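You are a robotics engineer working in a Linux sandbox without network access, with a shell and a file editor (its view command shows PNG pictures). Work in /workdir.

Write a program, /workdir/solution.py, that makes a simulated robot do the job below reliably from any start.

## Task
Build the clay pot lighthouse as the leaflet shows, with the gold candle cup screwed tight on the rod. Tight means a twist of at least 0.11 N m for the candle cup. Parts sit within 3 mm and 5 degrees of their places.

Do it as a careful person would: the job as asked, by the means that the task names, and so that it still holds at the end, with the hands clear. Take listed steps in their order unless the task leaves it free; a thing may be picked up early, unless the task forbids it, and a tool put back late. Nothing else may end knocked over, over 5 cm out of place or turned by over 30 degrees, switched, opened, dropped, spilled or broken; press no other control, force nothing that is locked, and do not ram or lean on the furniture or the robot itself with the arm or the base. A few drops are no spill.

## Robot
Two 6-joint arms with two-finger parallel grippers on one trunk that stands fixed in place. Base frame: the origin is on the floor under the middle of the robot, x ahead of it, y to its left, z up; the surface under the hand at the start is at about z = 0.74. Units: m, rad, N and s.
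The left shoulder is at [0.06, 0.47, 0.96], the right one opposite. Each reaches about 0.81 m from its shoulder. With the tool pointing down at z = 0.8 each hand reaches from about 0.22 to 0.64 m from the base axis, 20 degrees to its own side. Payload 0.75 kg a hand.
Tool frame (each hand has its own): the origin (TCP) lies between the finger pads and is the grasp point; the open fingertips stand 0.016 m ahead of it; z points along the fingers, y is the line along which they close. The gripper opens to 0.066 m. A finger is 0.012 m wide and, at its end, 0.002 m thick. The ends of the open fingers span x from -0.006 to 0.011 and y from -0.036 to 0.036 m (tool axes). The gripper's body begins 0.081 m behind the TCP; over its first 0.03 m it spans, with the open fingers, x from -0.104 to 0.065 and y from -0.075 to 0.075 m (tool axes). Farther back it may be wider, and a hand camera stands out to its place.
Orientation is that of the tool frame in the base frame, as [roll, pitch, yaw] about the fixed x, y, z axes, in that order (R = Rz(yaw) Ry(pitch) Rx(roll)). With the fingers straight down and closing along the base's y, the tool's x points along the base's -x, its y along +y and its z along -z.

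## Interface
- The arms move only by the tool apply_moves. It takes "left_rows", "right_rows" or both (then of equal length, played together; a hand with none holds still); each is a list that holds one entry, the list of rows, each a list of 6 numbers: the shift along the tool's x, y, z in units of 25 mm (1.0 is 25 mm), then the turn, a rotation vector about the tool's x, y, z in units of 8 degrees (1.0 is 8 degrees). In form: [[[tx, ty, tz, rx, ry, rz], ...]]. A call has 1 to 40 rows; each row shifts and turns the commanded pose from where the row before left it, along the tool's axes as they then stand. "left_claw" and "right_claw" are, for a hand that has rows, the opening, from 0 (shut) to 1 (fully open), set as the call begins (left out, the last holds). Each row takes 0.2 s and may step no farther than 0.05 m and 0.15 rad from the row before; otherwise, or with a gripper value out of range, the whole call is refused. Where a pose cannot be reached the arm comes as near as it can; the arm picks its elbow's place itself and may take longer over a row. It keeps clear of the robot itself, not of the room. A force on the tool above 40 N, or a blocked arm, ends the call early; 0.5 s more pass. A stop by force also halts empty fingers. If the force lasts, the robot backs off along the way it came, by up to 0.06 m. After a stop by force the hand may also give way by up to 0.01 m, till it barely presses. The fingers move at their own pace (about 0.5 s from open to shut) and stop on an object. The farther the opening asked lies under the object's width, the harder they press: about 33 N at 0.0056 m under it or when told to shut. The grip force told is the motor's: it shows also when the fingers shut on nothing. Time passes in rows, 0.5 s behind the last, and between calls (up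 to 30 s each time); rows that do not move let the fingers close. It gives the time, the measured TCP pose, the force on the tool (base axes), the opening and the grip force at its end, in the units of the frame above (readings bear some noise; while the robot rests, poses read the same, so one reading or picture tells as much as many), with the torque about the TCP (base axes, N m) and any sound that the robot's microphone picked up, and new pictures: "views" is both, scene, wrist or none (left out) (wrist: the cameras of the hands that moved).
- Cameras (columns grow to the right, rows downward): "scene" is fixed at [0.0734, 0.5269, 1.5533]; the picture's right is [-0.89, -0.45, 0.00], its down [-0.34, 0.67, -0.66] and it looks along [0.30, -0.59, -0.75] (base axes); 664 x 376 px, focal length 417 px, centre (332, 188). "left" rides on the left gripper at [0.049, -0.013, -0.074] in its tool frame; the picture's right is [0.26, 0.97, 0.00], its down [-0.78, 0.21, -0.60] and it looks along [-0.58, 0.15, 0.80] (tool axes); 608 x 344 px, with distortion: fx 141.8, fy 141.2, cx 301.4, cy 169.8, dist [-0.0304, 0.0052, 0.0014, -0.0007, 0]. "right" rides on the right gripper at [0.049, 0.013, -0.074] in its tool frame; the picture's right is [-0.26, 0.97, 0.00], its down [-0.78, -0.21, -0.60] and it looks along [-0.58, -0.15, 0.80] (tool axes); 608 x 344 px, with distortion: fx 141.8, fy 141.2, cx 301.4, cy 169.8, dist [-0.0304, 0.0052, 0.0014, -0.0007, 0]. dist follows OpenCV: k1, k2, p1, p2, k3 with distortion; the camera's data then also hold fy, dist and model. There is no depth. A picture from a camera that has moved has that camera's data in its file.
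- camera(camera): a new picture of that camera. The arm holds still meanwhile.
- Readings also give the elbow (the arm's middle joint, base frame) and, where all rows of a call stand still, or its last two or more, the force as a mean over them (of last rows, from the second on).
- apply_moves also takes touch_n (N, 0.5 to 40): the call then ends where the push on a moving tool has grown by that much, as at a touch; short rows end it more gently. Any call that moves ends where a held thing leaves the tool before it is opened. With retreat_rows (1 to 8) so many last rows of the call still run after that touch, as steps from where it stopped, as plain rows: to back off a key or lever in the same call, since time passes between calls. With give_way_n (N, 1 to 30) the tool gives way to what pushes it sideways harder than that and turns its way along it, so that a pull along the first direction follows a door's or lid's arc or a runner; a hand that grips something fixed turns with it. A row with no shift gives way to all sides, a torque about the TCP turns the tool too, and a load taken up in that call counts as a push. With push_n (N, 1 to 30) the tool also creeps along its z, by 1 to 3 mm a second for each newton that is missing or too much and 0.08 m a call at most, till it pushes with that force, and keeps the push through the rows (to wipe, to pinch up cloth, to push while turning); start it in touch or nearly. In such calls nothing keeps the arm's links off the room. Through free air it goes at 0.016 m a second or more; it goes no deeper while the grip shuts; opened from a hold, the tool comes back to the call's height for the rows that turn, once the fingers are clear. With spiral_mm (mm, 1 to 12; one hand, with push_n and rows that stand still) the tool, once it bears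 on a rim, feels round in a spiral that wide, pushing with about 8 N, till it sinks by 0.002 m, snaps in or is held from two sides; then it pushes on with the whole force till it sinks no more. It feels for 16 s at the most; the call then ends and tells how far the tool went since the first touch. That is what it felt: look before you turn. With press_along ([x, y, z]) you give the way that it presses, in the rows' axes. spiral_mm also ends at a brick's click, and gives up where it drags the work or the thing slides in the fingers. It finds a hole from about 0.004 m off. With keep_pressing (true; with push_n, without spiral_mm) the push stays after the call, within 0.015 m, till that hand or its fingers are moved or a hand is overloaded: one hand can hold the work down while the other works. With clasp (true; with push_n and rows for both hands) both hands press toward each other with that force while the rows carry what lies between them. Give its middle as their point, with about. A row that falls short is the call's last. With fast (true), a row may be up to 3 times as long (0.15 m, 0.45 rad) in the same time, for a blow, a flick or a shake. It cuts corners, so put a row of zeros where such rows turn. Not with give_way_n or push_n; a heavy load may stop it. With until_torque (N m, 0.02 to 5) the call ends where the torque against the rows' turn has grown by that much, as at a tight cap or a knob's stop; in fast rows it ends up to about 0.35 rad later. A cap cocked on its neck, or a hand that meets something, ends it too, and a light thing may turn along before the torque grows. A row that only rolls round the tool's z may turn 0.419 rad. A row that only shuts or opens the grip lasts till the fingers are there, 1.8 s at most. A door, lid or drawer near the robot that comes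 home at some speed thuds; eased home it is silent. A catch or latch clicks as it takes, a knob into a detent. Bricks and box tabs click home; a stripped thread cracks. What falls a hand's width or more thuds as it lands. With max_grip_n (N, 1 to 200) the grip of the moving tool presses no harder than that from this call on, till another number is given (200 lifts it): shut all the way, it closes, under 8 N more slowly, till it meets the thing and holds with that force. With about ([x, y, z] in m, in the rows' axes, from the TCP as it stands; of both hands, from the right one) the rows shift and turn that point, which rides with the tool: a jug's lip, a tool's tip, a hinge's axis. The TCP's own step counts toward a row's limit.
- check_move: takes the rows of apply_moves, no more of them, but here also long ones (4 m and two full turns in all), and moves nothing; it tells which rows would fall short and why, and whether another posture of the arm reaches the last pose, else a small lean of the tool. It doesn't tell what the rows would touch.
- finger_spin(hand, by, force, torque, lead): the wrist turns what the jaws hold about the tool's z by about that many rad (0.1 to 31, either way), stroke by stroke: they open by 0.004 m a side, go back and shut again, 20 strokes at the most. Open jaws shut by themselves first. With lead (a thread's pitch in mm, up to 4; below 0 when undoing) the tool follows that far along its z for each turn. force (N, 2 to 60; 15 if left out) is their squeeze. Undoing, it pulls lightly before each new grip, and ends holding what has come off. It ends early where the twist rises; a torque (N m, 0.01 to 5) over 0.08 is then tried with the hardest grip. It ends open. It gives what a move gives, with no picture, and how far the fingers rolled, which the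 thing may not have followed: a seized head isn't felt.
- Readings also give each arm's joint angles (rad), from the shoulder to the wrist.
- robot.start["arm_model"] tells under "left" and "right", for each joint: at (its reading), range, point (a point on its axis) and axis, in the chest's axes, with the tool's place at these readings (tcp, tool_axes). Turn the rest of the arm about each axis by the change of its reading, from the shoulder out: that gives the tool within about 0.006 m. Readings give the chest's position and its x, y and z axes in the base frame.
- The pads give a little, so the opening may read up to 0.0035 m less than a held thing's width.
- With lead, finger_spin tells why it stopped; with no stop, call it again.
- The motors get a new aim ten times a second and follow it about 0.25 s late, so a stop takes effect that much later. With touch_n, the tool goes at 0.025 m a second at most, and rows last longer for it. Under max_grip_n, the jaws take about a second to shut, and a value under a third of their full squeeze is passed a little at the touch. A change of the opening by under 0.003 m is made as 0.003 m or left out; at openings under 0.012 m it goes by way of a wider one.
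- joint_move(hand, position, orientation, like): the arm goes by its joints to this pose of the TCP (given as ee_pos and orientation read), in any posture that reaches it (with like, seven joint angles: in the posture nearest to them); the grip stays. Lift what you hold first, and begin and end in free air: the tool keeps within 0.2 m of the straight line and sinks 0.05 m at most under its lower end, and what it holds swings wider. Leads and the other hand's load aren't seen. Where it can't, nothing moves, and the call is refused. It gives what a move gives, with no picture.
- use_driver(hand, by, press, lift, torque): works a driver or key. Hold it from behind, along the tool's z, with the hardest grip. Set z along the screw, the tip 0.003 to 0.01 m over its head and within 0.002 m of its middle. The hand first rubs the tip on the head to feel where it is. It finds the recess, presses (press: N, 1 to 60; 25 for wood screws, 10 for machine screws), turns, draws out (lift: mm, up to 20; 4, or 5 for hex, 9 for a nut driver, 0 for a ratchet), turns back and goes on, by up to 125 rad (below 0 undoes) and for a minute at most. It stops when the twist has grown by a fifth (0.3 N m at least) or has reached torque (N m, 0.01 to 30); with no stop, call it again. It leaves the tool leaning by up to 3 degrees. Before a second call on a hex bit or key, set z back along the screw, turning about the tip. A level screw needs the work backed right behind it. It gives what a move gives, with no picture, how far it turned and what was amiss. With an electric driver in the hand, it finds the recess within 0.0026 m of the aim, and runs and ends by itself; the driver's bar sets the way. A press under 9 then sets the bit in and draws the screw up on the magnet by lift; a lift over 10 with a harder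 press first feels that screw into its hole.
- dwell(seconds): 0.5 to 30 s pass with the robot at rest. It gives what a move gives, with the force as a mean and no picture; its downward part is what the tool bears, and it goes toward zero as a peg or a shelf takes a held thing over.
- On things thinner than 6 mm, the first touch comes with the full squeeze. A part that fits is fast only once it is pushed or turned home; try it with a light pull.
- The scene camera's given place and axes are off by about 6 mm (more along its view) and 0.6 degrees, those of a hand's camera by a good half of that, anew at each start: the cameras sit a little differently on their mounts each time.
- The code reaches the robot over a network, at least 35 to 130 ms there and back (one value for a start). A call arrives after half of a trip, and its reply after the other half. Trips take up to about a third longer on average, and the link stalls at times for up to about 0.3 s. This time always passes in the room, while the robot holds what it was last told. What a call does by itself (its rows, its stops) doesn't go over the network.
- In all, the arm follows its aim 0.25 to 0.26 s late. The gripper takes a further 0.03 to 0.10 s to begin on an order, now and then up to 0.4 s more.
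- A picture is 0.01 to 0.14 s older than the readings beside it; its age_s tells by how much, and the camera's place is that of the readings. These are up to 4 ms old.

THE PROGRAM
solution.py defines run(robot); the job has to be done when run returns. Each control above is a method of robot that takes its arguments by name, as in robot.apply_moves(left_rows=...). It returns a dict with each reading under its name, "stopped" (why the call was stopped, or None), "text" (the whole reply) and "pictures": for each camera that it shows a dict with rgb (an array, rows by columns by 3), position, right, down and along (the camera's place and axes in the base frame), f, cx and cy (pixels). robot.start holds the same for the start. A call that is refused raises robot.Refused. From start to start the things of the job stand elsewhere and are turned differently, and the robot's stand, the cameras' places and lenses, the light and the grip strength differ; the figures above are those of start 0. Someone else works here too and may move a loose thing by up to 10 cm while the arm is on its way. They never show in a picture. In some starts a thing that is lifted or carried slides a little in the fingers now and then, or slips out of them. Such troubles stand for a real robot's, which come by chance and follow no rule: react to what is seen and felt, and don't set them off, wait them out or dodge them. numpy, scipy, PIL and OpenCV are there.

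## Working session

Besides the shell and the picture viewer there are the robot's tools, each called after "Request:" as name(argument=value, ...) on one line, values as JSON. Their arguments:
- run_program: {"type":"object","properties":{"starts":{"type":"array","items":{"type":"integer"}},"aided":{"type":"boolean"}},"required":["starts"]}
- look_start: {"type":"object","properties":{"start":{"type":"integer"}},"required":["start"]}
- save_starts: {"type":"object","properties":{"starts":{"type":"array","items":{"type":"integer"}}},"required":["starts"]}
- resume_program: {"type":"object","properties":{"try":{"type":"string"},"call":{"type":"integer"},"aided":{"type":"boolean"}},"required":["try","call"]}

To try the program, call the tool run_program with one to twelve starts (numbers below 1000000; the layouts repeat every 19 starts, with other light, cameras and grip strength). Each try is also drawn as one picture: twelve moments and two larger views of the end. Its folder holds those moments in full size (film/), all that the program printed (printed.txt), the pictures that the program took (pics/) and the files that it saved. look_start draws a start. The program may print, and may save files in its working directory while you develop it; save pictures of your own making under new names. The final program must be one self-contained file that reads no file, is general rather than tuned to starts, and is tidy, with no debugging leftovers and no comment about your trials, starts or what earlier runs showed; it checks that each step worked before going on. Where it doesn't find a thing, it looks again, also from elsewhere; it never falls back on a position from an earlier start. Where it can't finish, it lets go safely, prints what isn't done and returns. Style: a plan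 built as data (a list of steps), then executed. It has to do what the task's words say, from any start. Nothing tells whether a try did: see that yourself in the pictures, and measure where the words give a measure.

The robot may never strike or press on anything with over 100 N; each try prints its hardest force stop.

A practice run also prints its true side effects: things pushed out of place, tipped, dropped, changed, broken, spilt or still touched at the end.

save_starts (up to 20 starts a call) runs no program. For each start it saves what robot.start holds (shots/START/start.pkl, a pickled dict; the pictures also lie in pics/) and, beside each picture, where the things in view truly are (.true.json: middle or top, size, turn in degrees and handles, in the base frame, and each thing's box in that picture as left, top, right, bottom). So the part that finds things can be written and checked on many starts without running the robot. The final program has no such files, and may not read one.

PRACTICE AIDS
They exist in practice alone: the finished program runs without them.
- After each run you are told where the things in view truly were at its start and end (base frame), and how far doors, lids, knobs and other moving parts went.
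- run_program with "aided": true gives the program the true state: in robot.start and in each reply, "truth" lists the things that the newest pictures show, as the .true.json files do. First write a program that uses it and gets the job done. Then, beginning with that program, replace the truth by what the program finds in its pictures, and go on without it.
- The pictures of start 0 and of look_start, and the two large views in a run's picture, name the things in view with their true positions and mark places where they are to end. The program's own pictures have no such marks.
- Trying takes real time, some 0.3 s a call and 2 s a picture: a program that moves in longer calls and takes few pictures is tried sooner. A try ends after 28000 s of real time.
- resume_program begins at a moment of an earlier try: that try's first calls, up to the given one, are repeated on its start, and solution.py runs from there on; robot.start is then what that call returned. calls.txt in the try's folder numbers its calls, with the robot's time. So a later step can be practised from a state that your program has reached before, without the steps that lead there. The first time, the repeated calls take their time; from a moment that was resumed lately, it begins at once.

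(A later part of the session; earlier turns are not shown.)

```bash
cd /workdir; cat src/i_build.py
```

```text
# ---------------------------------------------------------------- doing the steps

@dataclass
class Fit:
    """Where a part goes, in mm: its mouth has to pass the gate on the part that guides it, and its foot
    comes to rest at the seat over the base's foot. Play is how far it usually is off the axis then.
    A loose part has so much room there that the hand has to centre it. Overlook is by how many
    degrees the other hand watches from above."""
    part: str
    guide: str
    gate: float
    mouth: float
    seat: float
    play: float
    loose: bool = False
    overlook: float = 0


# For each round of looking about: how far ahead and how far to their own sides the left and right hands go.
STATIONS = [((0.31, 0.28), (0.31, 0.10)), ((0.42, 0.30), (0.42, 0.10)),
            ((0.42, 0.10), (0.42, 0.36)), ((0.31, 0.10), (0.31, 0.36))]
# Offsets by which a part that is blocked at its gate is aimed, one after the other.
PECKS = [np.zeros(3)] * 2 + [r * MM * heading(k * np.pi / 3 + r) for r in (0.9, 1.7) for k in (0, 2, 4, 1, 3, 5)]
HOVER = 6 * MM
# How far a held part may swing in the fingers between two looks, and when it has met something.
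SWAY, KNOCK = 1.2 * DEG, 4 * DEG
ROLL_RANGE = 2.66
# Twists as the wrist reads them, its own friction included: the cup bears on its seat, is tight, needs no more.
BITE_TWIST, TIGHT_TWIST, FULL_TWIST = 0.11, 0.165, 0.23


def has_slipped(thing):
    return thing.holder.width < (GRIPS[thing.name].width - 3) * MM * 0.7


class Builder:
    def __init__(self, robot):
        self.driver = Driver(robot)
        self.arms = self.driver.arms
        self.world = World(self.arms)
        self.things = self.world.things
        self.first_pictures = robot.start["pictures"]
        self.shots, self.views, self.turned, self.tight = [], {}, 0.0, False

    # Looking

    def shoot(self, arms):
        """New pictures of these hands, each with its arm and the readings of both."""
        pictures = self.driver.pictures(arms)
        return [(arm, pictures[arm.name], [(hand.q, hand.width) for hand in self.arms]) for arm in arms]

    def look(self, arms, things=None):
        """Follows things in new pictures of these hands. Gives those that were seen."""
        self.shots, self.views, seen = self.shoot(arms), {}, set()
        for arm in arms:
            for thing in self.world.held(arm):
                self.world.unsettle(thing, SWAY)
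        for arm, picture, _ in self.shots:
            view = self.views[arm.name] = self.world.open_view(picture, arm)
            seen |= follow(self.world, view, things or self.world.known())
        return seen

    def visit(self, arm, ahead, aside):
        room = Room(self.world, arm)
        for height, lean in itertools.product((0.98, 1.03, 1.08), (ahead * 70 - 14, 22)):
            q = arm.solve(Pose(np.array([ahead, -aside * arm.sign, height]), tool_axes(0, lean * DEG)))
            if q is not None and room.gap(q) > 0.03:
                return self.travel(arm, q)

    def survey(self):
        """Finds every thing whose place isn't known, looking again from elsewhere and for any posture."""
        for offset in (0, 0.05, -0.04):
            missing = [thing for thing in self.things.values() if thing.pose is None and not thing.built]
            if not missing:
                return
            shots = []
            for stations in STATIONS:
                for arm, (ahead, aside) in sorted(zip(self.arms, stations), key=lambda entry: -entry[1][1]):
                    self.visit(arm, ahead + offset / 2, aside + offset)
                shots += self.shoot(self.arms)
            if self.world.board is None:
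                for arm in self.arms:
                    own = [picture for eye, picture, _ in shots if eye is arm]
                    calibrate_mount(arm, [self.first_pictures[arm.name], *own])
            map_out(self.world, shots)
            for thing in missing:
                thing.upset |= thing.pose is None and offset != 0
        missing = [thing.name for thing in self.things.values() if thing.pose is None]
        if missing:
            raise Halt("nowhere in sight: " + ", ".join(missing))

    def inspect(self, thing):
        """Looks at an upset thing from nearby and from several sides, to learn how it lies."""
        shots = []
        for arm in self.arms:
            self.park(self.world.other(arm))
            for aside in (-40, 40):
                with contextlib.suppress(Blocked):
                    self.travel(arm, lookout(self.world, arm, thing.middle(), None, 45, aside))
                    self.look([arm], [other for other in self.world.known() if other is not thing])
                    shots += self.shots
        if shots:
            self.world.forget(thing)
            map_out(self.world, shots)
        if thing.pose is None:
            self.lose(thing, "is not where it was")

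    def lose(self, thing, reason, upset=True):
        self.world.forget(thing)
        thing.upset |= upset
        raise Halt(f"the {thing.name} {reason}")

    # Moving

    def travel(self, arm, goal, **options):
        q = arm.solve(goal) if isinstance(goal, Pose) else goal
        route = None if q is None else Room(self.world, arm).route(q)
        if route is None:
            raise Blocked(f"the {arm.name} arm finds no way")
        self.driver.sweep(arm, route, 0.07 if self.world.held(arm) else 0.11, **options)

    def park(self, arm):
        pose = Pose(np.array([0.33, -0.36 * arm.sign, 1.02]), tool_axes(0, 8 * DEG))
        if length(arm.true_pose().p - pose.p) > 0.03:
            self.travel(arm, pose)

    def withdraw(self, arm):
        """Draws open fingers back from what stands between them."""
        pose = arm.true_pose()
        back = -pose.axis * 0.05
        for way in (back, back - 0.02 * heading(arm.bearing(pose.p)), back / 2):
            if arm.solve(pose.shifted(way)) is not None:
                return self.driver.glide(arm, pose.shifted(way), claw=FULL_OPENING)

    def close_in(self, arm, goal, sideways=1 * MM, upways=1.2 * MM):
        self.driver.glide(arm, goal, 0.006)
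        self.driver.trim(arm, arm.true_pose()(FINGERTIPS), goal(FINGERTIPS), sideways, upways)

    # Taking up and setting down

    def approach(self, thing, way):
        """Brings the open hand over a thing. Tells whether it still lies as it did when the way was chosen."""
        arm, planned = way.arm, thing.pose
        self.park(self.world.other(arm))
        self.travel(arm, way.tool(pick_stands(thing, planned)[1]), claw=FULL_OPENING)
        seen = thing in self.look([arm])
        if not seen or not thing.upset and self.world.on_edge(thing.shape, thing.middle()):
            seen = refind(self.world, self.views[arm.name], thing) or seen
        if not seen:
            self.lose(thing, "is not where it was", upset=False)
        return self.still_suits(thing, way, planned)

    def still_suits(self, thing, way, planned):
        room = Room(self.world, way.arm, skip=[thing])
        return (length(thing.pose.p - planned.p) < 0.03 and angle(thing.pose.axis, planned.axis) < 12 * DEG
                and np.isfinite(comfort(room, [way.tool(thing.pose)], FULL_OPENING)))

    def pick(self, thing, way):
        """Takes a thing up. Tells whether it did; if not, the thing needs another way."""
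        if not self.approach(thing, way):
            return False
        arm, grip, planned = way.arm, GRIPS[thing.name], thing.pose
        for rise in (headroom(thing, planned) + 0.012, 0):
            before = thing.pose
            self.close_in(arm, way.tool(thing.pose).shifted(rise * UP), upways=(3 if rise else 1.2) * MM)
            self.look([arm], None if rise else [thing])
            nudged = not rise and length(thing.pose.p - before.p) > 5 * MM
            if thing.missed or nudged or not self.still_suits(thing, way, planned):
                self.withdraw(arm)
                return False
        self.driver.trim(arm, arm.true_pose()(FINGERTIPS), way.tool(thing.pose)(FINGERTIPS), 1 * MM, 1.5 * MM)
        self.driver.claw(arm, 0, max_grip_n=grip.force)
        if abs(arm.width - grip.width * MM) > 5 * MM:
            raise Halt(f"the fingers missed the {thing.name}")
        pose, aloft = thing.pose, self.world.on_tower(thing, thing.pose)
        self.world.put(thing, pose, spread(1.5 * MM, 3 * DEG), arm)
        if aloft:
            self.lift_off(thing)
        elif thing is self.world.base:
            self.lift(arm, way.tool(pose.shifted(0.02 * UP)))
        else:
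            self.lift(arm, way.tool(pick_stands(thing, pose)[1]))
        self.check_hold(thing)
        return True

    def lift(self, arm, goal):
        """Raises a load, allowing for its weight where the arm falls short."""
        for _ in range(3):
            self.driver.glide(arm, goal, 0.008)
            if arm.true_pose().p[2] > goal.p[2] - 8 * MM:
                return
            arm.burden += min((arm.command() - arm.q - arm.lag(arm.q, -np.ones(6)))[1], 0)

    def lift_off(self, thing):
        """Draws a held thing up off the tower in short steps, righting it on the way.
        At the end of its reach the arm rises by its shoulder alone."""
        arm = thing.holder
        grip = arm.true_pose()(FINGERTIPS)
        for _ in range(12):
            if thing.where()(thing.shape.hull)[:, 2].min() > self.world.top() + 0.02:
                return
            tool, turn = arm.true_pose(), rotvec(swing(thing.where().axis, UP))
            R = rot(turn * min(1, 8 * DEG / max(length(turn), 1e-6))) @ tool.R
            path = arm.line(Pose(np.r_[grip[:2], tool(FINGERTIPS)[2] + 0.02] - R @ FINGERTIPS, R), 0.004)
            self.driver.follow(arm, path or joint_line(arm.q, arm.q - 0.03 * SHOULDER, 0.01))

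    def check_hold(self, thing, arms=(), things=None):
        """Looks at a held thing and halts if it has left the fingers."""
        self.look([thing.holder, *arms], things)
        if has_slipped(thing):
            raise Halt(f"the {thing.name} slipped out of the fingers")

    def carrying(self, thing, foot, axes):
        """The pose of the tool at which its load has that foot and these axes."""
        return Pose(foot, axes) @ grasp_in_hand(thing)

    def placing(self, thing, stands):
        way = Planner(self.world, thing).place(thing.holder, grasp_in_hand(thing), stands)
        if not np.isfinite(way.score):
            raise Halt(f"the {thing.name} cannot be set down as it is held")
        return way.axes

    def lower(self, thing, foot, axes):
        """Lowers a held thing straight down till its foot is at a point, or goes no farther."""
        arm = thing.holder
        for _ in range(8):
            height = thing.point(0)[2]
            goal = max(height - 0.03, foot[2] + 0.01) if height > foot[2] + 0.016 else foot[2]
            step = 0.004 if goal > foot[2] else 0.002
            self.driver.glide(arm, self.carrying(thing, np.r_[foot[:2], goal], axes), step)
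            if goal == foot[2] or thing.point(0)[2] > height - 1 * MM:
                break
        self.driver.dip(arm, lambda: thing.point(0), foot[2] + 0.5 * MM, foot[2] + 4 * MM)

    def release(self, thing):
        arm, pose = thing.holder, thing.where()
        arm.burden = 0.0
        self.driver.relax(arm)
        self.driver.claw(arm, arm.width + RELEASE)
        self.world.put(thing, pose, spread(2 * MM, 2 * DEG))

    def set_down(self, thing, place):
        """Carries a thing to a place on the board. The base is heavy for an outstretched arm, so it stays low."""
        arm, spot = thing.holder, place.p
        stands = pick_stands(thing, place)
        axes = self.placing(thing, stands)
        if thing is not self.world.base or max(crowding(self.world, spot).values(), default=0) > 0.01:
            self.travel(arm, self.carrying(thing, stands[1].p, axes))
            self.check_hold(thing)
        q = arm.solve(self.carrying(thing, spot, axes))
        if q is None or Room(self.world, arm).gaps(q, arm.width)[0] < 3 * MM:
            raise Halt("something is in the way")
        self.driver.glide(arm, self.carrying(thing, spot + 0.014 * UP, axes), 0.008)
        self.check_hold(thing)
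        self.lower(thing, spot - 1 * MM * UP, axes)
        self.release(thing)
        thing.upset = place.axis[2] < 0.99
        self.world.lay(thing, place, 2.5 * MM)
        self.withdraw(arm)
        if thing not in self.look([arm]):
            self.lose(thing, "does not lie where it was set down")

    def put_aside(self, thing, stands=None, shunned=()):
        """Moves a thing to a free place on the board. Where no hand gets at it, a neighbour goes first."""
        world = self.world
        pick, place = Planner(world, thing).aside(stands, shunned)
        if pick is None and thing.holder:
            raise Halt(f"the {thing.name} finds no place")
        mover, near = thing, [other for other in world.known() if other not in world.tower() + [thing]
                              and not other.holder and distances(other.middle(), thing.middle()) < 0.14]
        while pick is None and near:
            mover = min(near, key=lambda other: distances(other.middle(), thing.middle()))
            near.remove(mover)
            pick, place = Planner(world, mover).aside(None, [thing.middle(), *shunned])
        if pick is None:
            self.lose(thing, "cannot be reached", upset=False)
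        if mover.holder or self.pick(mover, pick):
            self.set_down(mover, place)

    def fetch(self, thing, stands):
        """Ends with the thing in a hand that can take it through the stands, if need be by way of a free place."""
        for _ in range(8):
            if thing.upset and not thing.holder:
                self.inspect(thing)
            planner = Planner(self.world, thing)
            if thing.holder:
                if np.isfinite(planner.place(thing.holder, grasp_in_hand(thing), stands()).score):
                    return
            else:
                score, pick = planner.transfer(planner.picks(thing.pose), stands())
                if score > 0.9:
                    self.pick(thing, pick)
                    continue
            self.put_aside(thing, stands())
        raise Halt(f"the {thing.name} could not be taken up")

    # The steps

    def site(self):
        """Puts the base where a hand can turn the cup from straight above."""
        world, base = self.world, self.world.base
        if len(world.tower()) > 1:
            return
        for _ in range(8):
            if not base.holder and min(distances(base.pose.p, arm.shoulder) for arm in self.arms) < UPRIGHT_REACH:
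                return
            for thing in world.known():
                if thing.holder and thing is not base:
                    self.put_aside(thing)
            site = choose_site(world)
            crowd = [thing for thing, lack in crowding(world, site).items() if lack > 0]
            if crowd and not base.holder:
                self.put_aside(crowd[0], shunned=[site, (site + base.pose.p) / 2])
            else:
                self.fetch(base, lambda: pick_stands(base, upright(site)))
                self.set_down(base, upright(site))
        raise Halt("the base finds no place")

    def watch(self, arm, target, postures, overlook=0):
        """Brings a hand's camera beside the tower, clear of the other arm's postures."""
        before = self.world.base.pose.p
        self.travel(arm, lookout(self.world, arm, target, postures, overlook))
        if not self.look([arm]) & set(self.world.tower()):
            self.lose(self.world.base, "is not in sight", upset=False)
        if length(self.world.base.pose.p - before) > 0.015:
            raise Halt("the tower has moved")

    def mount(self, fit):
        world, thing, guide = self.world, self.things[fit.part], self.things[fit.guide]
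        if thing.built or self.has_fallen_home(fit):
            return

        def stands():
            above = np.r_[world.base.pose.p[:2], world.top() + 0.028]
            return [upright(world.base.point(fit.seat * MM)), upright(above)]

        self.fetch(thing, stands)
        arm, watcher = thing.holder, world.other(thing.holder)
        axes = self.placing(thing, stands())
        postures = [arm.solve(self.carrying(thing, stand.p, axes)) for stand in stands()]
        self.travel(arm, postures[1])
        self.watch(watcher, guide.point((fit.gate - fit.mouth / 2) * MM), postures, fit.overlook)
        self.check_hold(thing, [watcher])
        self.enter(thing, fit, axes)
        if fit.loose:
            self.centre(thing, fit)
        else:
            with contextlib.suppress(Halt):
                self.lower(thing, self.aim_point(fit, fit.seat * MM), axes)
        self.release(thing)
        self.withdraw(arm)
        if not self.is_seated(fit, watcher):
            raise Halt(f"the {thing.name} does not sit at its place")

    def aim_point(self, fit, height):
        """The point at a height on which a part is aimed: on its guide's axis, or near it toward the rod's."""
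        on_rod, on_guide = self.world.base.point(height), self.things[fit.guide].point(fit.gate * MM)
        return np.r_[on_guide[:2] + (on_rod - on_guide)[:2] * (0.7 if fit.loose else 0), on_rod[2]]

    def enter(self, thing, fit, axes):
        """Gets the mouth of a held part past its gate: aims by both cameras, dips, and aims anew if blocked."""
        arm, driver, world = thing.holder, self.driver, self.world
        near = [thing] + world.tower()

        def gate():
            return self.aim_point(fit, self.things[fit.guide].point(fit.gate * MM)[2] - world.base.pose.p[2])

        def mouth():
            return thing.point(fit.mouth * MM)

        def fall():
            way = arm.point_jacobian(mouth())[:, 1]
            return way / -way[2]

        depth = min(5 * MM, 0.55 * (gate()[2] - world.base.point((fit.seat + fit.mouth) * MM)[2]))
        for hover in (0.02, 0.008):
            if mouth()[2] > gate()[2] + hover + 3 * MM:
                driver.glide(arm, self.carrying(thing, gate() + (hover - fit.mouth * MM) * UP, axes), 0.005)
                if hover > 0.01:
                    self.check_hold(thing, [world.other(arm)], near)
        for peck in PECKS:
            driver.relax(arm)
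            for looks in range(3):
                self.check_hold(thing, [world.other(arm)], near)
                height = mouth()[2] - gate()[2]
                goal = gate() + peck - fall() * (height if 3 * MM < height < 10 * MM else HOVER)
                if angle(thing.where().axis, UP) > 3.5 * DEG:
                    driver.glide(arm, self.carrying(thing, goal - fit.mouth * MM * UP, axes), 0.003)
                elif length(goal - mouth()) < 0.5 * fit.play * MM + looks * 0.15 * MM:
                    break
                driver.trim(arm, mouth(), goal, 0.5 * fit.play * MM, 2.5 * MM)
            driver.dip(arm, mouth, gate()[2] - depth, gate()[2] + 2.5 * MM)
            if mouth()[2] < gate()[2] - depth / 3:
                self.check_hold(thing, [world.other(arm)], near)
                if mouth()[2] < gate()[2] - depth + 1 * MM:
                    return
            driver.trim(arm, mouth(), mouth() - fall() * (gate()[2] + HOVER - mouth()[2]), 2 * MM, 2 * MM)
            world.loosen(world.tower(), np.array([1, 1, 0]) * MM)
            world.unsettle(thing, KNOCK)
        raise Halt(f"the {thing.name} does not go onto the {fit.guide}")

    def centre(self, thing, fit):
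        """Brings a held part onto the rod's axis, just over its seat."""
        arm = thing.holder
        for tries in range(6):
            goal = self.world.base.point((fit.seat + 1.5) * MM)
            error = goal - thing.point(0)
            if length(error[:2]) < (0.8 + 0.15 * tries) * MM and error[2] > -2.5 * MM:
                return
            self.driver.trim(arm, thing.point(0), goal, 0.6 * MM, 1.3 * MM)
            self.check_hold(thing, [self.world.other(arm)], [thing] + self.world.tower())

    def is_seated(self, fit, watcher):
        """Looks from the side whether a part sits level at its place, and counts it to the tower if so."""
        world, thing = self.world, self.things[fit.part]
        world.loosen(world.tower(), np.array([1.5, 1.5, 0]) * MM)
        for part in world.tower()[1:]:
            world.loosen([part], np.array([0.3, 0.3, 0.1]) * MM, 0.2 * DEG)
        world.put(thing, upright(world.base.point(fit.seat * MM)), spread(np.array([2.5, 2.5, 1]) * MM, 0.7 * DEG))
        thing.seat = fit.seat * MM
        self.look([world.other(watcher)], world.tower())
        seen = thing in self.look([watcher], world.tower())
        thing.upset = not seen or thing.upset and not shows_paint(self.views[watcher.name], thing)
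        off = thing.middle() - world.base.point(fit.seat * MM + thing.shape.height / 2)
        if thing.upset or length(off[:2]) > (2.2 if fit.loose else 5) * MM or not -3 * MM < off[2] < 2.2 * MM:
            thing.seat = None
            return False
        world.tie(thing, fit.seat * MM, fit.play * MM)
        return True

    def has_fallen_home(self, fit):
        """Looks from both sides whether a part that was lost over the tower sits at its place."""
        world, thing = self.world, self.things[fit.part]
        pose = thing.pose
        if thing.holder or not thing.upset or not world.on_tower(thing, pose):
            return False
        for watcher in self.arms:
            self.park(world.other(watcher))
            self.travel(watcher, lookout(world, watcher, world.base.point(fit.seat * MM), None, fit.overlook))
            self.look([watcher], world.tower())
            if self.is_seated(fit, watcher):
                return True
            thing.upset = True
        world.lay(thing, pose, 0.01)
        return False

    def centre_on(self, arm, cup, height):
        """Brings the axis about which the open hand rolls onto that of the cup, its fingertips to a height."""
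        for _ in range(5):
            if not self.look(self.arms, self.world.tower()):
                self.lose(self.world.base, "is not in sight", upset=False)
            goal, flange = np.r_[cup.pose.p[:2], self.world.base.pose.p[2] + height], arm.flange()
            tip = flange(FINGERTIPS * UP)
            if angle(flange.axis, -UP) > 1.5 * DEG:
                upend = Pose(goal, swing(flange.axis, -UP)) @ Pose(-tip, np.eye(3))
                self.driver.glide(arm, upend @ arm.true_pose(), 0.003)
                tip = arm.flange()(FINGERTIPS * UP)
            elif length((goal - tip)[:2]) < 1.2 * MM and abs((goal - tip)[2]) < 2.5 * MM:
                return
            self.driver.trim(arm, tip, goal, 0.7 * MM, 1.5 * MM)

    def stroke(self, arm, cup, height):
        """Grips the cup and turns it clockwise as far as the wrist goes. Once the cup bites, the hand presses
        more and more, so that the base keeps its hold on the board. Gives the twist that the cup has borne."""
        driver, world = self.driver, self.world
        driver.roll(arm, -ROLL_RANGE)
        self.centre_on(arm, cup, height)
        driver.relax(arm)
        driver.claw(arm, 0, max_grip_n=25)
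        if abs(arm.width - GRIPS["cup"].width * MM) > 3 * MM:
            raise Halt("the fingers missed the cup")
        command, roll, twists, bites = arm.command(), -ROLL_RANGE, [0, 0, 0], 0
        while (roll < ROLL_RANGE - 0.1 and bites < 14 and np.mean(twists[-2:]) < FULL_TWIST
               and arm.flange()(FINGERTIPS * UP)[2] > world.base.pose.p[2] + height - 5 * MM):
            bites += twists[-1] > BITE_TWIST
            roll += 0.14 if twists[-1] > BITE_TWIST else 0.28
            driver.play(arm, [np.r_[command[:5], arm.sign * roll] + SHOULDER * (0.015 + 0.003 * bites)])
            twists.append(arm.twist)
        self.turned += roll + ROLL_RANGE
        driver.relax(arm)
        driver.claw(arm, FULL_OPENING)
        world.loosen([cup], np.array([0.1, 0.1, 1]) * MM, 0.1 * DEG)
        world.loosen(world.tower(), np.array([2, 2, 0]) * MM)
        self.look(self.arms, world.tower())
        if np.mean(twists[-2:]) >= FULL_TWIST:
            return np.mean(twists[-2:])
        return np.mean(twists[-4:]) if bites >= 8 else 0

    def screw(self, fit):
        if self.tight:
            return
        world, cup = self.world, self.things[fit.part]
        arm = min(self.arms, key=lambda arm: distances(cup.pose.p, arm.shoulder))
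        way = Way(0, arm, grasp_of(cup, 0), rot_z(arm.bearing(cup.pose.p)))
        self.park(world.other(arm))
        self.travel(arm, way.tool(upright(cup.pose.p + 0.035 * UP)), claw=FULL_OPENING)
        q = arm.solve(way.tool(upright(world.base.point(fit.seat * MM))))
        self.watch(world.other(arm), cup.pose.p, [np.r_[q[:5], roll] for roll in np.linspace(-3, 3, 13)])
        self.look([arm], world.tower())
        self.close_in(arm, way.tool(upright(cup.pose.p)), 2 * MM, 2 * MM)
        for _ in range(14):
            twist = self.stroke(arm, cup, (fit.seat + 16.5) * MM)
            down = self.turned > 5 * 2 * np.pi or cup.pose.p[2] < world.base.point((fit.seat + 2.5) * MM)[2]
            if down and twist > TIGHT_TWIST:
                break
        else:
            raise Halt("the cup does not get tight")
        world.tie(cup, fit.seat * MM, fit.play * MM)
        self.withdraw(arm)
        self.tight = True
        print(f"The cup is tight, the wrist reads {twist:.2f} N m.")

    def finish(self):
        for arm in self.arms:
            self.park(arm)

    def recover(self, halt):
        """Gets both hands into free air after a step has halted, and looks for what is missing nearby."""
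        world = self.world
        for arm in self.arms:
            if arm.adrift:
                self.driver.anchor(arm)
            for thing in world.held(arm):
                pose = thing.where()
                if has_slipped(thing) or "left the tool" in str(halt):
                    world.forget(thing)
                    thing.upset, arm.burden = True, 0.0
                    if world.on_tower(thing, pose):
                        world.lay(thing, pose, 0.01)
                elif world.on_tower(thing, pose):
                    self.lift_off(thing)
            if not world.held(arm):
                self.driver.relax(arm)
                self.driver.claw(arm, FULL_OPENING)
                if world.base.pose is None or Room(world, arm).gap(arm.q) < 0.03:
                    self.withdraw(arm)
        missing = [thing for thing in self.things.values() if thing.pose is None and thing.upset]
        if missing and world.board is not None:
            self.look(self.arms)
            for thing in missing:
                if not any(refind(world, view, thing, FAIR_MARK + 0.25) for view in self.views.values()):
                    world.forget(thing)

    def give_up(self):
        """Sets down what the hands hold and draws them back, as far as that can be done."""
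        for arm in self.arms:
                for thing in self.world.held(arm):
                    self.put_aside(thing)
                self.park(arm)
```

```bash
cd /workdir; cat src/j_run.py; cat dev/x_common.py dev/x_dev.py dev/x_drop.py; cat dev/ends.py dev/sh.sh; df -h /workdir | tail -1
```

```text
# ---------------------------------------------------------------- the plan

ROD_TOP = 161.5
PLAN = [
    ("find the parts", Builder.survey),
    ("set up the base", Builder.site),
    ("put on the red pot", Builder.mount, Fit("red", "base", ROD_TOP, 52.5, 20, 0.9)),
    ("put on the white pot", Builder.mount, Fit("white", "base", ROD_TOP, 44.5, 68, 0.9)),
    ("put on the blue pot", Builder.mount, Fit("blue", "base", ROD_TOP, 36.5, 108, 0.9)),
    ("put on the saucer", Builder.mount, Fit("saucer", "base", ROD_TOP, 0, 148, 0.7)),
    ("start the cup on the rod", Builder.mount, Fit("cup", "base", ROD_TOP, 0, 158, 0.6)),
    ("screw the cup tight", Builder.screw, Fit("cup", "base", ROD_TOP, 0, 152, 0.3)),
    ("put the candle in the cup", Builder.mount, Fit("candle", "cup", 23.3, 0, 168.5, 0.9, overlook=18)),
    ("put the tube over the candle", Builder.mount, Fit("tube", "cup", 23.3, 0, 152, 1.2)),
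    ("put the roof on the tube", Builder.mount, Fit("roof", "tube", 61.2, 0, 205.7, 1.5, loose=True)),
    ("draw the hands back", Builder.finish),
]
ATTEMPTS = 6


def run(robot):
    """Works through the plan. After a halt it begins anew; a step that is done already passes at once."""
    builder, halts, halt = Builder(robot), Counter(), None
    pending = PLAN
    while max(halts.values(), default=0) < ATTEMPTS:
        try:
            if halt:
                builder.recover(halt)
            for number, (_, action, *arguments) in enumerate(PLAN):
                pending = PLAN[number:]
                action(builder, *arguments)
            print("The lighthouse is built.")
            return
        except Exception as trouble:
            halt = trouble
            halts[pending[0][0]] += 1
            print(f"Could not {pending[0][0]}: {halt}")
        builder.recover(halt)
    builder.give_up()
    print("Not done:", "; ".join(step[0] for step in pending))


# ======== development helpers
import pickle, time
np.set_printoptions(precision=3,suppress=True,linewidth=220)
SHORT={'lighthouse base':'base','large red pot':'red','medium white pot':'white','small blue pot':'blue','gallery saucer':'saucer','battery candle':'candle','lantern tube':'tube','lighthouse roof':'roof','candle cup':'cup','lighthouse project board':'board','lighthouse leaflet':'leaf'}
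class Spy:
    def __init__(s,robot):
        s.r=robot;s.start=robot.start;s.Refused=robot.Refused;s.log=[('start',{},robot.start)];s.T={};s.note(robot.start);s.f=open('stream.pkl','wb')
    def note(s,r):
        for t in r.get('truth',[]) or []:
            if t['name'] in SHORT: s.T[SHORT[t['name']]]=t
    def __getattr__(s,k):
        def f(**kw):
            r=getattr(s.r,k)(**kw);pickle.dump((k,kw,dict(r)),s.f);s.log.append((k,None,{'clock':r['clock']}));s.note(r)
            x={a:b for a,b in r.items() if not any(w in a for w in('_ee_pos','orientation','contact_force','moment','width','grasp_force','joint','elbow','chest','truth','pictures','text','clock','mean force','taken','stops so far','allow a turn')) and b}
            if x: print('   #',len(s.log)-1,k,x)
            return r
        return f
    def save(s):
        import os
        s.f.close();f=open('stream.pkl','rb');pickle.dump(s.log[:1]+[pickle.load(f) for _ in s.log[1:]],open('log.pkl','wb'));os.remove('stream.pkl')
def overlay(world,view,k=3,names=None):
    im=cv2.resize(view.raw[:,:,::-1].astype('u1'),None,fx=k,fy=k,interpolation=cv2.INTER_CUBIC)
    cs,_=cv2.findContours(cv2.resize(view.mask,None,fx=k,fy=k,interpolation=cv2.INTER_NEAREST),cv2.RETR_LIST,cv2.CHAIN_APPROX_SIMPLE);cv2.drawContours(im,cs,-1,(255,255,0),1)
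    for t in world.known():
        if names and t.name not in names: continue
        if angle(t.middle()-view.pose.p,view.pose.axis)>75*DEG: continue
        P,T,S=visible_outline(view,t.shape,world.seen_pose(view,t),world.blockers(view,t))
        for p,s in zip((view.project(P)+.5)*k-.5,S): cv2.circle(im,(int(round(p[0])),int(round(p[1]))),1 if k>2 else 0,(255,0,255) if s else (0,255,0),-1)
    return im


# ======== development wrapper
import base64, zlib, traceback, sys, builtins
_LOG=[]
def print(*a,**k):
    t=' '.join(map(str,a));_LOG.append(t)
    if t.startswith(('!!','Not done','The light','Trace')) and 'tool @' not in t: builtins.print(t)
_Builder=Builder
def short(v): return '['+' '.join('%.1f'%x for x in v)+']'
class DevBuilder(_Builder):
    rec=[]
    def n(s): return len(s.driver.robot.log)-1
    def look(s,arms,things=None):
        global track
        notes=[];real=track
        def spy(w,v,t,sh):
            sg=[];acc=w.accept
            def a2(v,t,g):
                ok=acc(v,t,g);sg.append(('+' if ok else '-')+('%.2f'%g.support if g else ''));return ok
            w.accept=a2
            try: r=real(w,v,t,sh)
            finally: del w.accept
            if sg: notes.append(f'{v.arm.name[0]}:{t.name[:3]}'+''.join(sg))
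            return r
        track=spy
        try: seen=_Builder.look(s,arms,things)
        finally: track=real
        W=s.world;T=s.driver.robot.T
        print(f'   look {s.n()} {sys._getframe(1).f_code.co_name}',' '.join(notes))
        for t in W.known():
            if t.holder and t.name in T:
                d=(t.middle()-W.base.middle())*1e3 if W.base.pose else np.zeros(3);tr=(np.array(T[t.name]['centre'])-T['base']['centre'])*1e3
                print(f'      {t.name} vs base est {short(d)} true {short(tr)} tilt {angle(t.where().axis,UP)/DEG:.1f}/{T[t.name]["tilt"]} inhand {short(t.pose.p*1e3)} {short(t.pose.axis*57.3)} w {t.holder.width}')
        for name,v in s.views.items():
            s.rec.append((s.n(),name,'',(v.pose.p,v.pose.R),{t.name:(W.seen_pose(v,t).p,t.where().R) for t in W.known()},np.packbits(v.mask)))
        return seen
    def pick(s,t,way):
        print(f'  pick {t.name} {way.arm.name} lean {angle(way.grasp.axis,-UP)/DEG:.0f} lam {np.arctan2(way.grasp.axis[0],-way.grasp.axis[2])/DEG:.0f} tool {angle(way.tool(t.pose).axis,-UP)/DEG:.0f} tilt {angle(t.pose.axis,UP)/DEG:.0f} q {way.arm.solve(way.tool(t.pose))} score {way.score:.2f} @{s.n()}');return _Builder.pick(s,t,way)
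    def set_down(s,t,spot):
        print(f'  set_down {t.name} {spot.p} tilt {angle(spot.axis,UP)/DEG:.0f} @{s.n()}');return _Builder.set_down(s,t,spot)
    def __init__(s,robot):
        _Builder.__init__(s,robot);D=s.driver;dip,trim=D.dip,D.trim
        def dip2(arm,point,h,f):
            p0=point();r=dip(arm,point,h,f);print(f'   dip {r} moved {short((point()-p0)*1e3)} left {(point()[2]-h)*1e3:.1f} @{s.n()}');return r
        play=D.play
        def play2(arm,cs,**k):
            play(arm,cs,**k)
            if sys._getframe(1).f_code.co_name=='stroke':
                if arm.twist>.09 and D.robot.T: D.pictures([s.world.other(arm)]);s.line(arm,'t')
                s.tw.append('%.0f'%(arm.twist*100))
        def trim2(arm,point,goal,*a):
            n=s.n();loc=arm.true_pose().inverse()(point);trim(arm,point,goal,*a)
            if s.n()>n: print(f'    trim {s.n()-n}x {short((goal-point)*1e3)} -> {short((goal-arm.true_pose()(loc))*1e3)}')
        D.dip,D.play,D.trim=dip2,play2,trim2
    def line(s,arm,tag):
        T=s.driver.robot.T;W=s.world;cup=s.things['cup']
        print('    turn',tag,'@%d'%s.n(),'q6 %.2f'%(arm.q[5]*arm.sign),'M %.2f'%arm.twist,'w',arm.width,'tip',short((arm.flange()([0,0,.016])-W.base.pose.p)*1e3),'tilt %.1f'%(angle(arm.flange().axis,-UP)/DEG),'est %.1f'%((cup.pose.p-W.base.pose.p)[2]*1e3),
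          *(('| rel',(T['cup']['yaw']-T['base']['yaw'])%360,T['cup']['foot_top_z'][0],'base',T['base']['yaw'],T['base']['centre'][:2],T['base']['tilt']) if T else ()))
    def stroke(s,arm,*a):
        s.tw=[];r=_Builder.stroke(s,arm,*a);print('    twists',' '.join(s.tw));s.line(arm,'end');return r
    def is_seated(s,fit,w):
        t,b=s.things[fit.part],s.world.base;tie=s.world.tie;o=[]
        def note(): o.append(short((t.middle()-b.point(fit.seat*MM+t.shape.height/2))*1e3)+' tilt %.1f'%(angle(t.pose.axis,b.pose.axis)/DEG))
        s.world.tie=lambda *a:(note(),tie(*a));r=_Builder.is_seated(s,fit,w);del s.world.tie;note();T=s.driver.robot.T
        print(f'  seated {r} {t.name} {o[0]} upset {t.upset}',*((short((np.array(T[t.name]['centre'])-T['base']['centre'])*1e3),T[t.name]['tilt']) if t.name in T else ()));return r
    def inspect(s,t):
        n=s.n()
        global map_out
        real=map_out
        def spy(W,shots):
            pickle.dump((t.name,s.dump(),[(a.name,p,r) for a,p,r in shots],[(a.q,a.width) for a in s.arms]),open(f'inspect{n}.pkl','wb'));real(W,shots)
        map_out=spy
        try: _Builder.inspect(s,t)
        finally:
            map_out=real
            T=s.driver.robot.T.get(t.name,{});b=t.pose and t.pose(t.shape.body)
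            print(f'  inspect {t.name} @{n}-{s.n()} true {T.get("centre")} tilt {T.get("tilt")}',*([f'est {t.middle()} tilt {angle(t.pose.axis,UP)/DEG:.0f}'] if t.pose else ['none']))
    def release(s,t):
        print(f'   release {t.name} foot {(t.point(0)[2]-BOARD_TOP)*1e3:.1f} true',s.driver.robot.T.get(t.name,{}).get('foot_top_z'),f'@{s.n()}');return _Builder.release(s,t)
    def report(s):
        T=s.driver.robot.T
        print('  truth',' '.join(f"{n}{short((np.array(T[n]['centre'])-T['base']['centre'])[:2]*1e3)}z{(T[n]['foot_top_z'][0]-.749)*1e3:.0f}t{T[n]['tilt']}" for n,t in s.things.items() if n in T and t.built),'| err',' '.join(f"{n[:3]}{length(t.middle()-T[n]['centre'])*1e3:.0f}" if t.pose else n+':none' for n,t in s.things.items() if n in T))
    def dump(s):
        W=s.world;P=lambda p:None if p is None else (p.p,p.R)
        return dict(cov=W.cov,board=P(W.board),arms=[(a.flaws,P(a.mount),P(a.aim),a.slack,a.shoulder) for a in s.arms],things={n:(P(t.pose),t.holder and t.holder.name,t.seat,t.upset) for n,t in s.things.items()},T=s.driver.robot.T,tight=s.tight)
def restore(robot,st):
    start=dict(robot.start);pic=dict(position=[0,0,0],right=[1,0,0],down=[0,1,0],along=[0,0,1])
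    start['pictures']={'left':pic,'right':pic};start['arm_model']={n:{'point':[0,a[4]-np.array(start['chest position'])]} for n,a in zip(('left','right'),st['arms'])}
    robot.start=start;b=DevBuilder(robot);W=b.world;P=lambda p:None if p is None else Pose(*p);W.cov=st['cov'];W.board=P(st['board']);robot.T.update(st['T'])
    for a,(f,m,aim,l,_) in zip(b.arms,st['arms']): a.flaws,a.mount,a.aim,a.slack=f,P(m),P(aim),float(np.sum(l))
    for n,(p,h,bu,u) in st['things'].items():
        t=W.things[n];t.pose,t.seat,t.upset=P(p),bu,u;t.holder=next((a for a in b.arms if a.name==h),None)
    b.tight=st['tight'];return b
_run=run
def run(robot):
    spy=Spy(robot);first=0;states={}
    key='%.1f'%robot.start['clock']
    if key in globals().get('STATES',{}):
        first,st,exp=pickle.loads(zlib.decompress(base64.b64decode(STATES[key])));b=restore(spy,st)
    else: b=DevBuilder(spy);exp=None
    try:
        pickle.dump(b.dump(),open('first.pkl','wb'))
        if exp: return globals()[exp](b)
        global Builder
        Builder=lambda robot:b
        for number,(title,action,*arguments) in enumerate(list(PLAN)):
            def step(b,*a,number=number,title=title,name=action.__name__):
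                if number>globals().get('LAST',99): return
                n=b.n();st=pickle.dumps(b.dump());k=len(_LOG);print(f'== {number} {title} @{n} t={spy.log[-1][2]["clock"]}')
                try: getattr(b,name)(*a)
                except Halt as e: print(f'!! {title}: {e} @{b.n()}');states.setdefault(number,(n,st));raise
                except Exception: print(traceback.format_exc());raise
                if b.n()==n: del _LOG[k:]
                else: states.setdefault(number,(n,st));b.report()
            PLAN[number]=(title,step,*arguments)
        _run(spy)
    except Exception: print(traceback.format_exc())
    finally:
        open('dev.txt','w').write('\n'.join(_LOG)+'\n');spy.save();pickle.dump(b.rec,open('views.pkl','wb'));pickle.dump(states,open('states.pkl','wb'))


# ======== practice only: let each part go once on its way
_travel=DevBuilder.travel
def _drop_travel(s,arm,goal,**k):
    held=s.world.held(arm);s.dropped=getattr(s,'dropped',set())
    if held and held[0].name in DROPS and held[0].name not in s.dropped and sys._getframe(1).f_code.co_name=='mount':
        t=held[0];s.dropped.add(t.name);rng=np.random.default_rng(int(abs(t.pose.p[0])*1e8))
        route=Room(s.world,arm).route(goal)
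        if route is not None:
            path=[q for a,b in zip(route,route[1:]) for q in joint_line(a,b,0.07)];n=rng.integers(1,len(path)+1)
            s.driver.follow(arm,path[:n]);z=t.point(0)
            try: s.driver.follow(arm,path[n:n+3] or [arm.q],claw=arm.width+0.008)
            except Halt: pass
            s.driver.pictures(s.arms);s.driver.claw(arm,0)
            T=s.driver.robot.T.get(t.name,{})
            print(f'!! drop {t.name} from {z} at {n}/{len(path)} base {s.world.base.pose.p[:2]} -> {T.get("centre")} tilt {T.get("tilt")}')
            raise Halt('the held thing left the tool')
    return _travel(s,arm,goal,**k)
DevBuilder.travel=_drop_travel
# usage: ends.py run  start:x:y ...  -> tmp/ends.png : last side view of the lantern for each try
import sys,glob,json,cv2,numpy as np,re
def crop(f,p,half=0.062,size=300):
    j=json.load(open(f.replace('.png','.json')));im=cv2.imread(f)
    c=np.array(j['position']);R=np.array([j['right'],j['down'],j['along']]).T
    z=(p-c)/np.linalg.norm(p-c);x=np.cross(z,[0,0,1.]);x/=np.linalg.norm(x);y=np.cross(z,x)
    u,v=np.meshgrid(np.linspace(-half*.66,half*.66,int(size*.66)),np.linspace(-half,half,size))
    P=(p+u[...,None]*x+v[...,None]*y-c)@R
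    K=np.array([[j['f'],0,j['cx']],[0,j.get('fy',j['f']),j['cy']],[0,0,1]])
    px=cv2.projectPoints(P.reshape(-1,3),np.zeros(3),np.zeros(3),K,np.array(j['dist'],float))[0].reshape(*u.shape,2).astype('f4')
    return cv2.remap(im,px,None,cv2.INTER_CUBIC)
if __name__=='__main__':
    run=sys.argv[1];out=[]
    for a in sys.argv[2:]:
        s,x,y=a.split(':');p=np.array([float(x),float(y),.94])
        fs=sorted(glob.glob(f'runs/{run}_start{s}/pics/*.png'),key=lambda f:int(re.search(r'(\d+)_\w+\.png',f)[1]))
        im=crop(fs[-1],p);cv2.putText(im,s,(3,18),0,.6,(0,0,255),2);out.append(im)
    while len(out)%6: out.append(out[0]*0)
    cv2.imwrite('tmp/ends.png',np.vstack([np.hstack(out[i:i+6]) for i in range(0,len(out),6)]))
#!/bin/bash
# sh.sh run from-pattern [lines] [exclude]
sed -n "/$2/,\$p" /workdir/runs/$1/dev.txt | grep -v "${4:-zzzz}" | cut -c1-${W:-190} | head -n ${3:-60}
/dev/vda        252G  2.6G   79G   4% /
```

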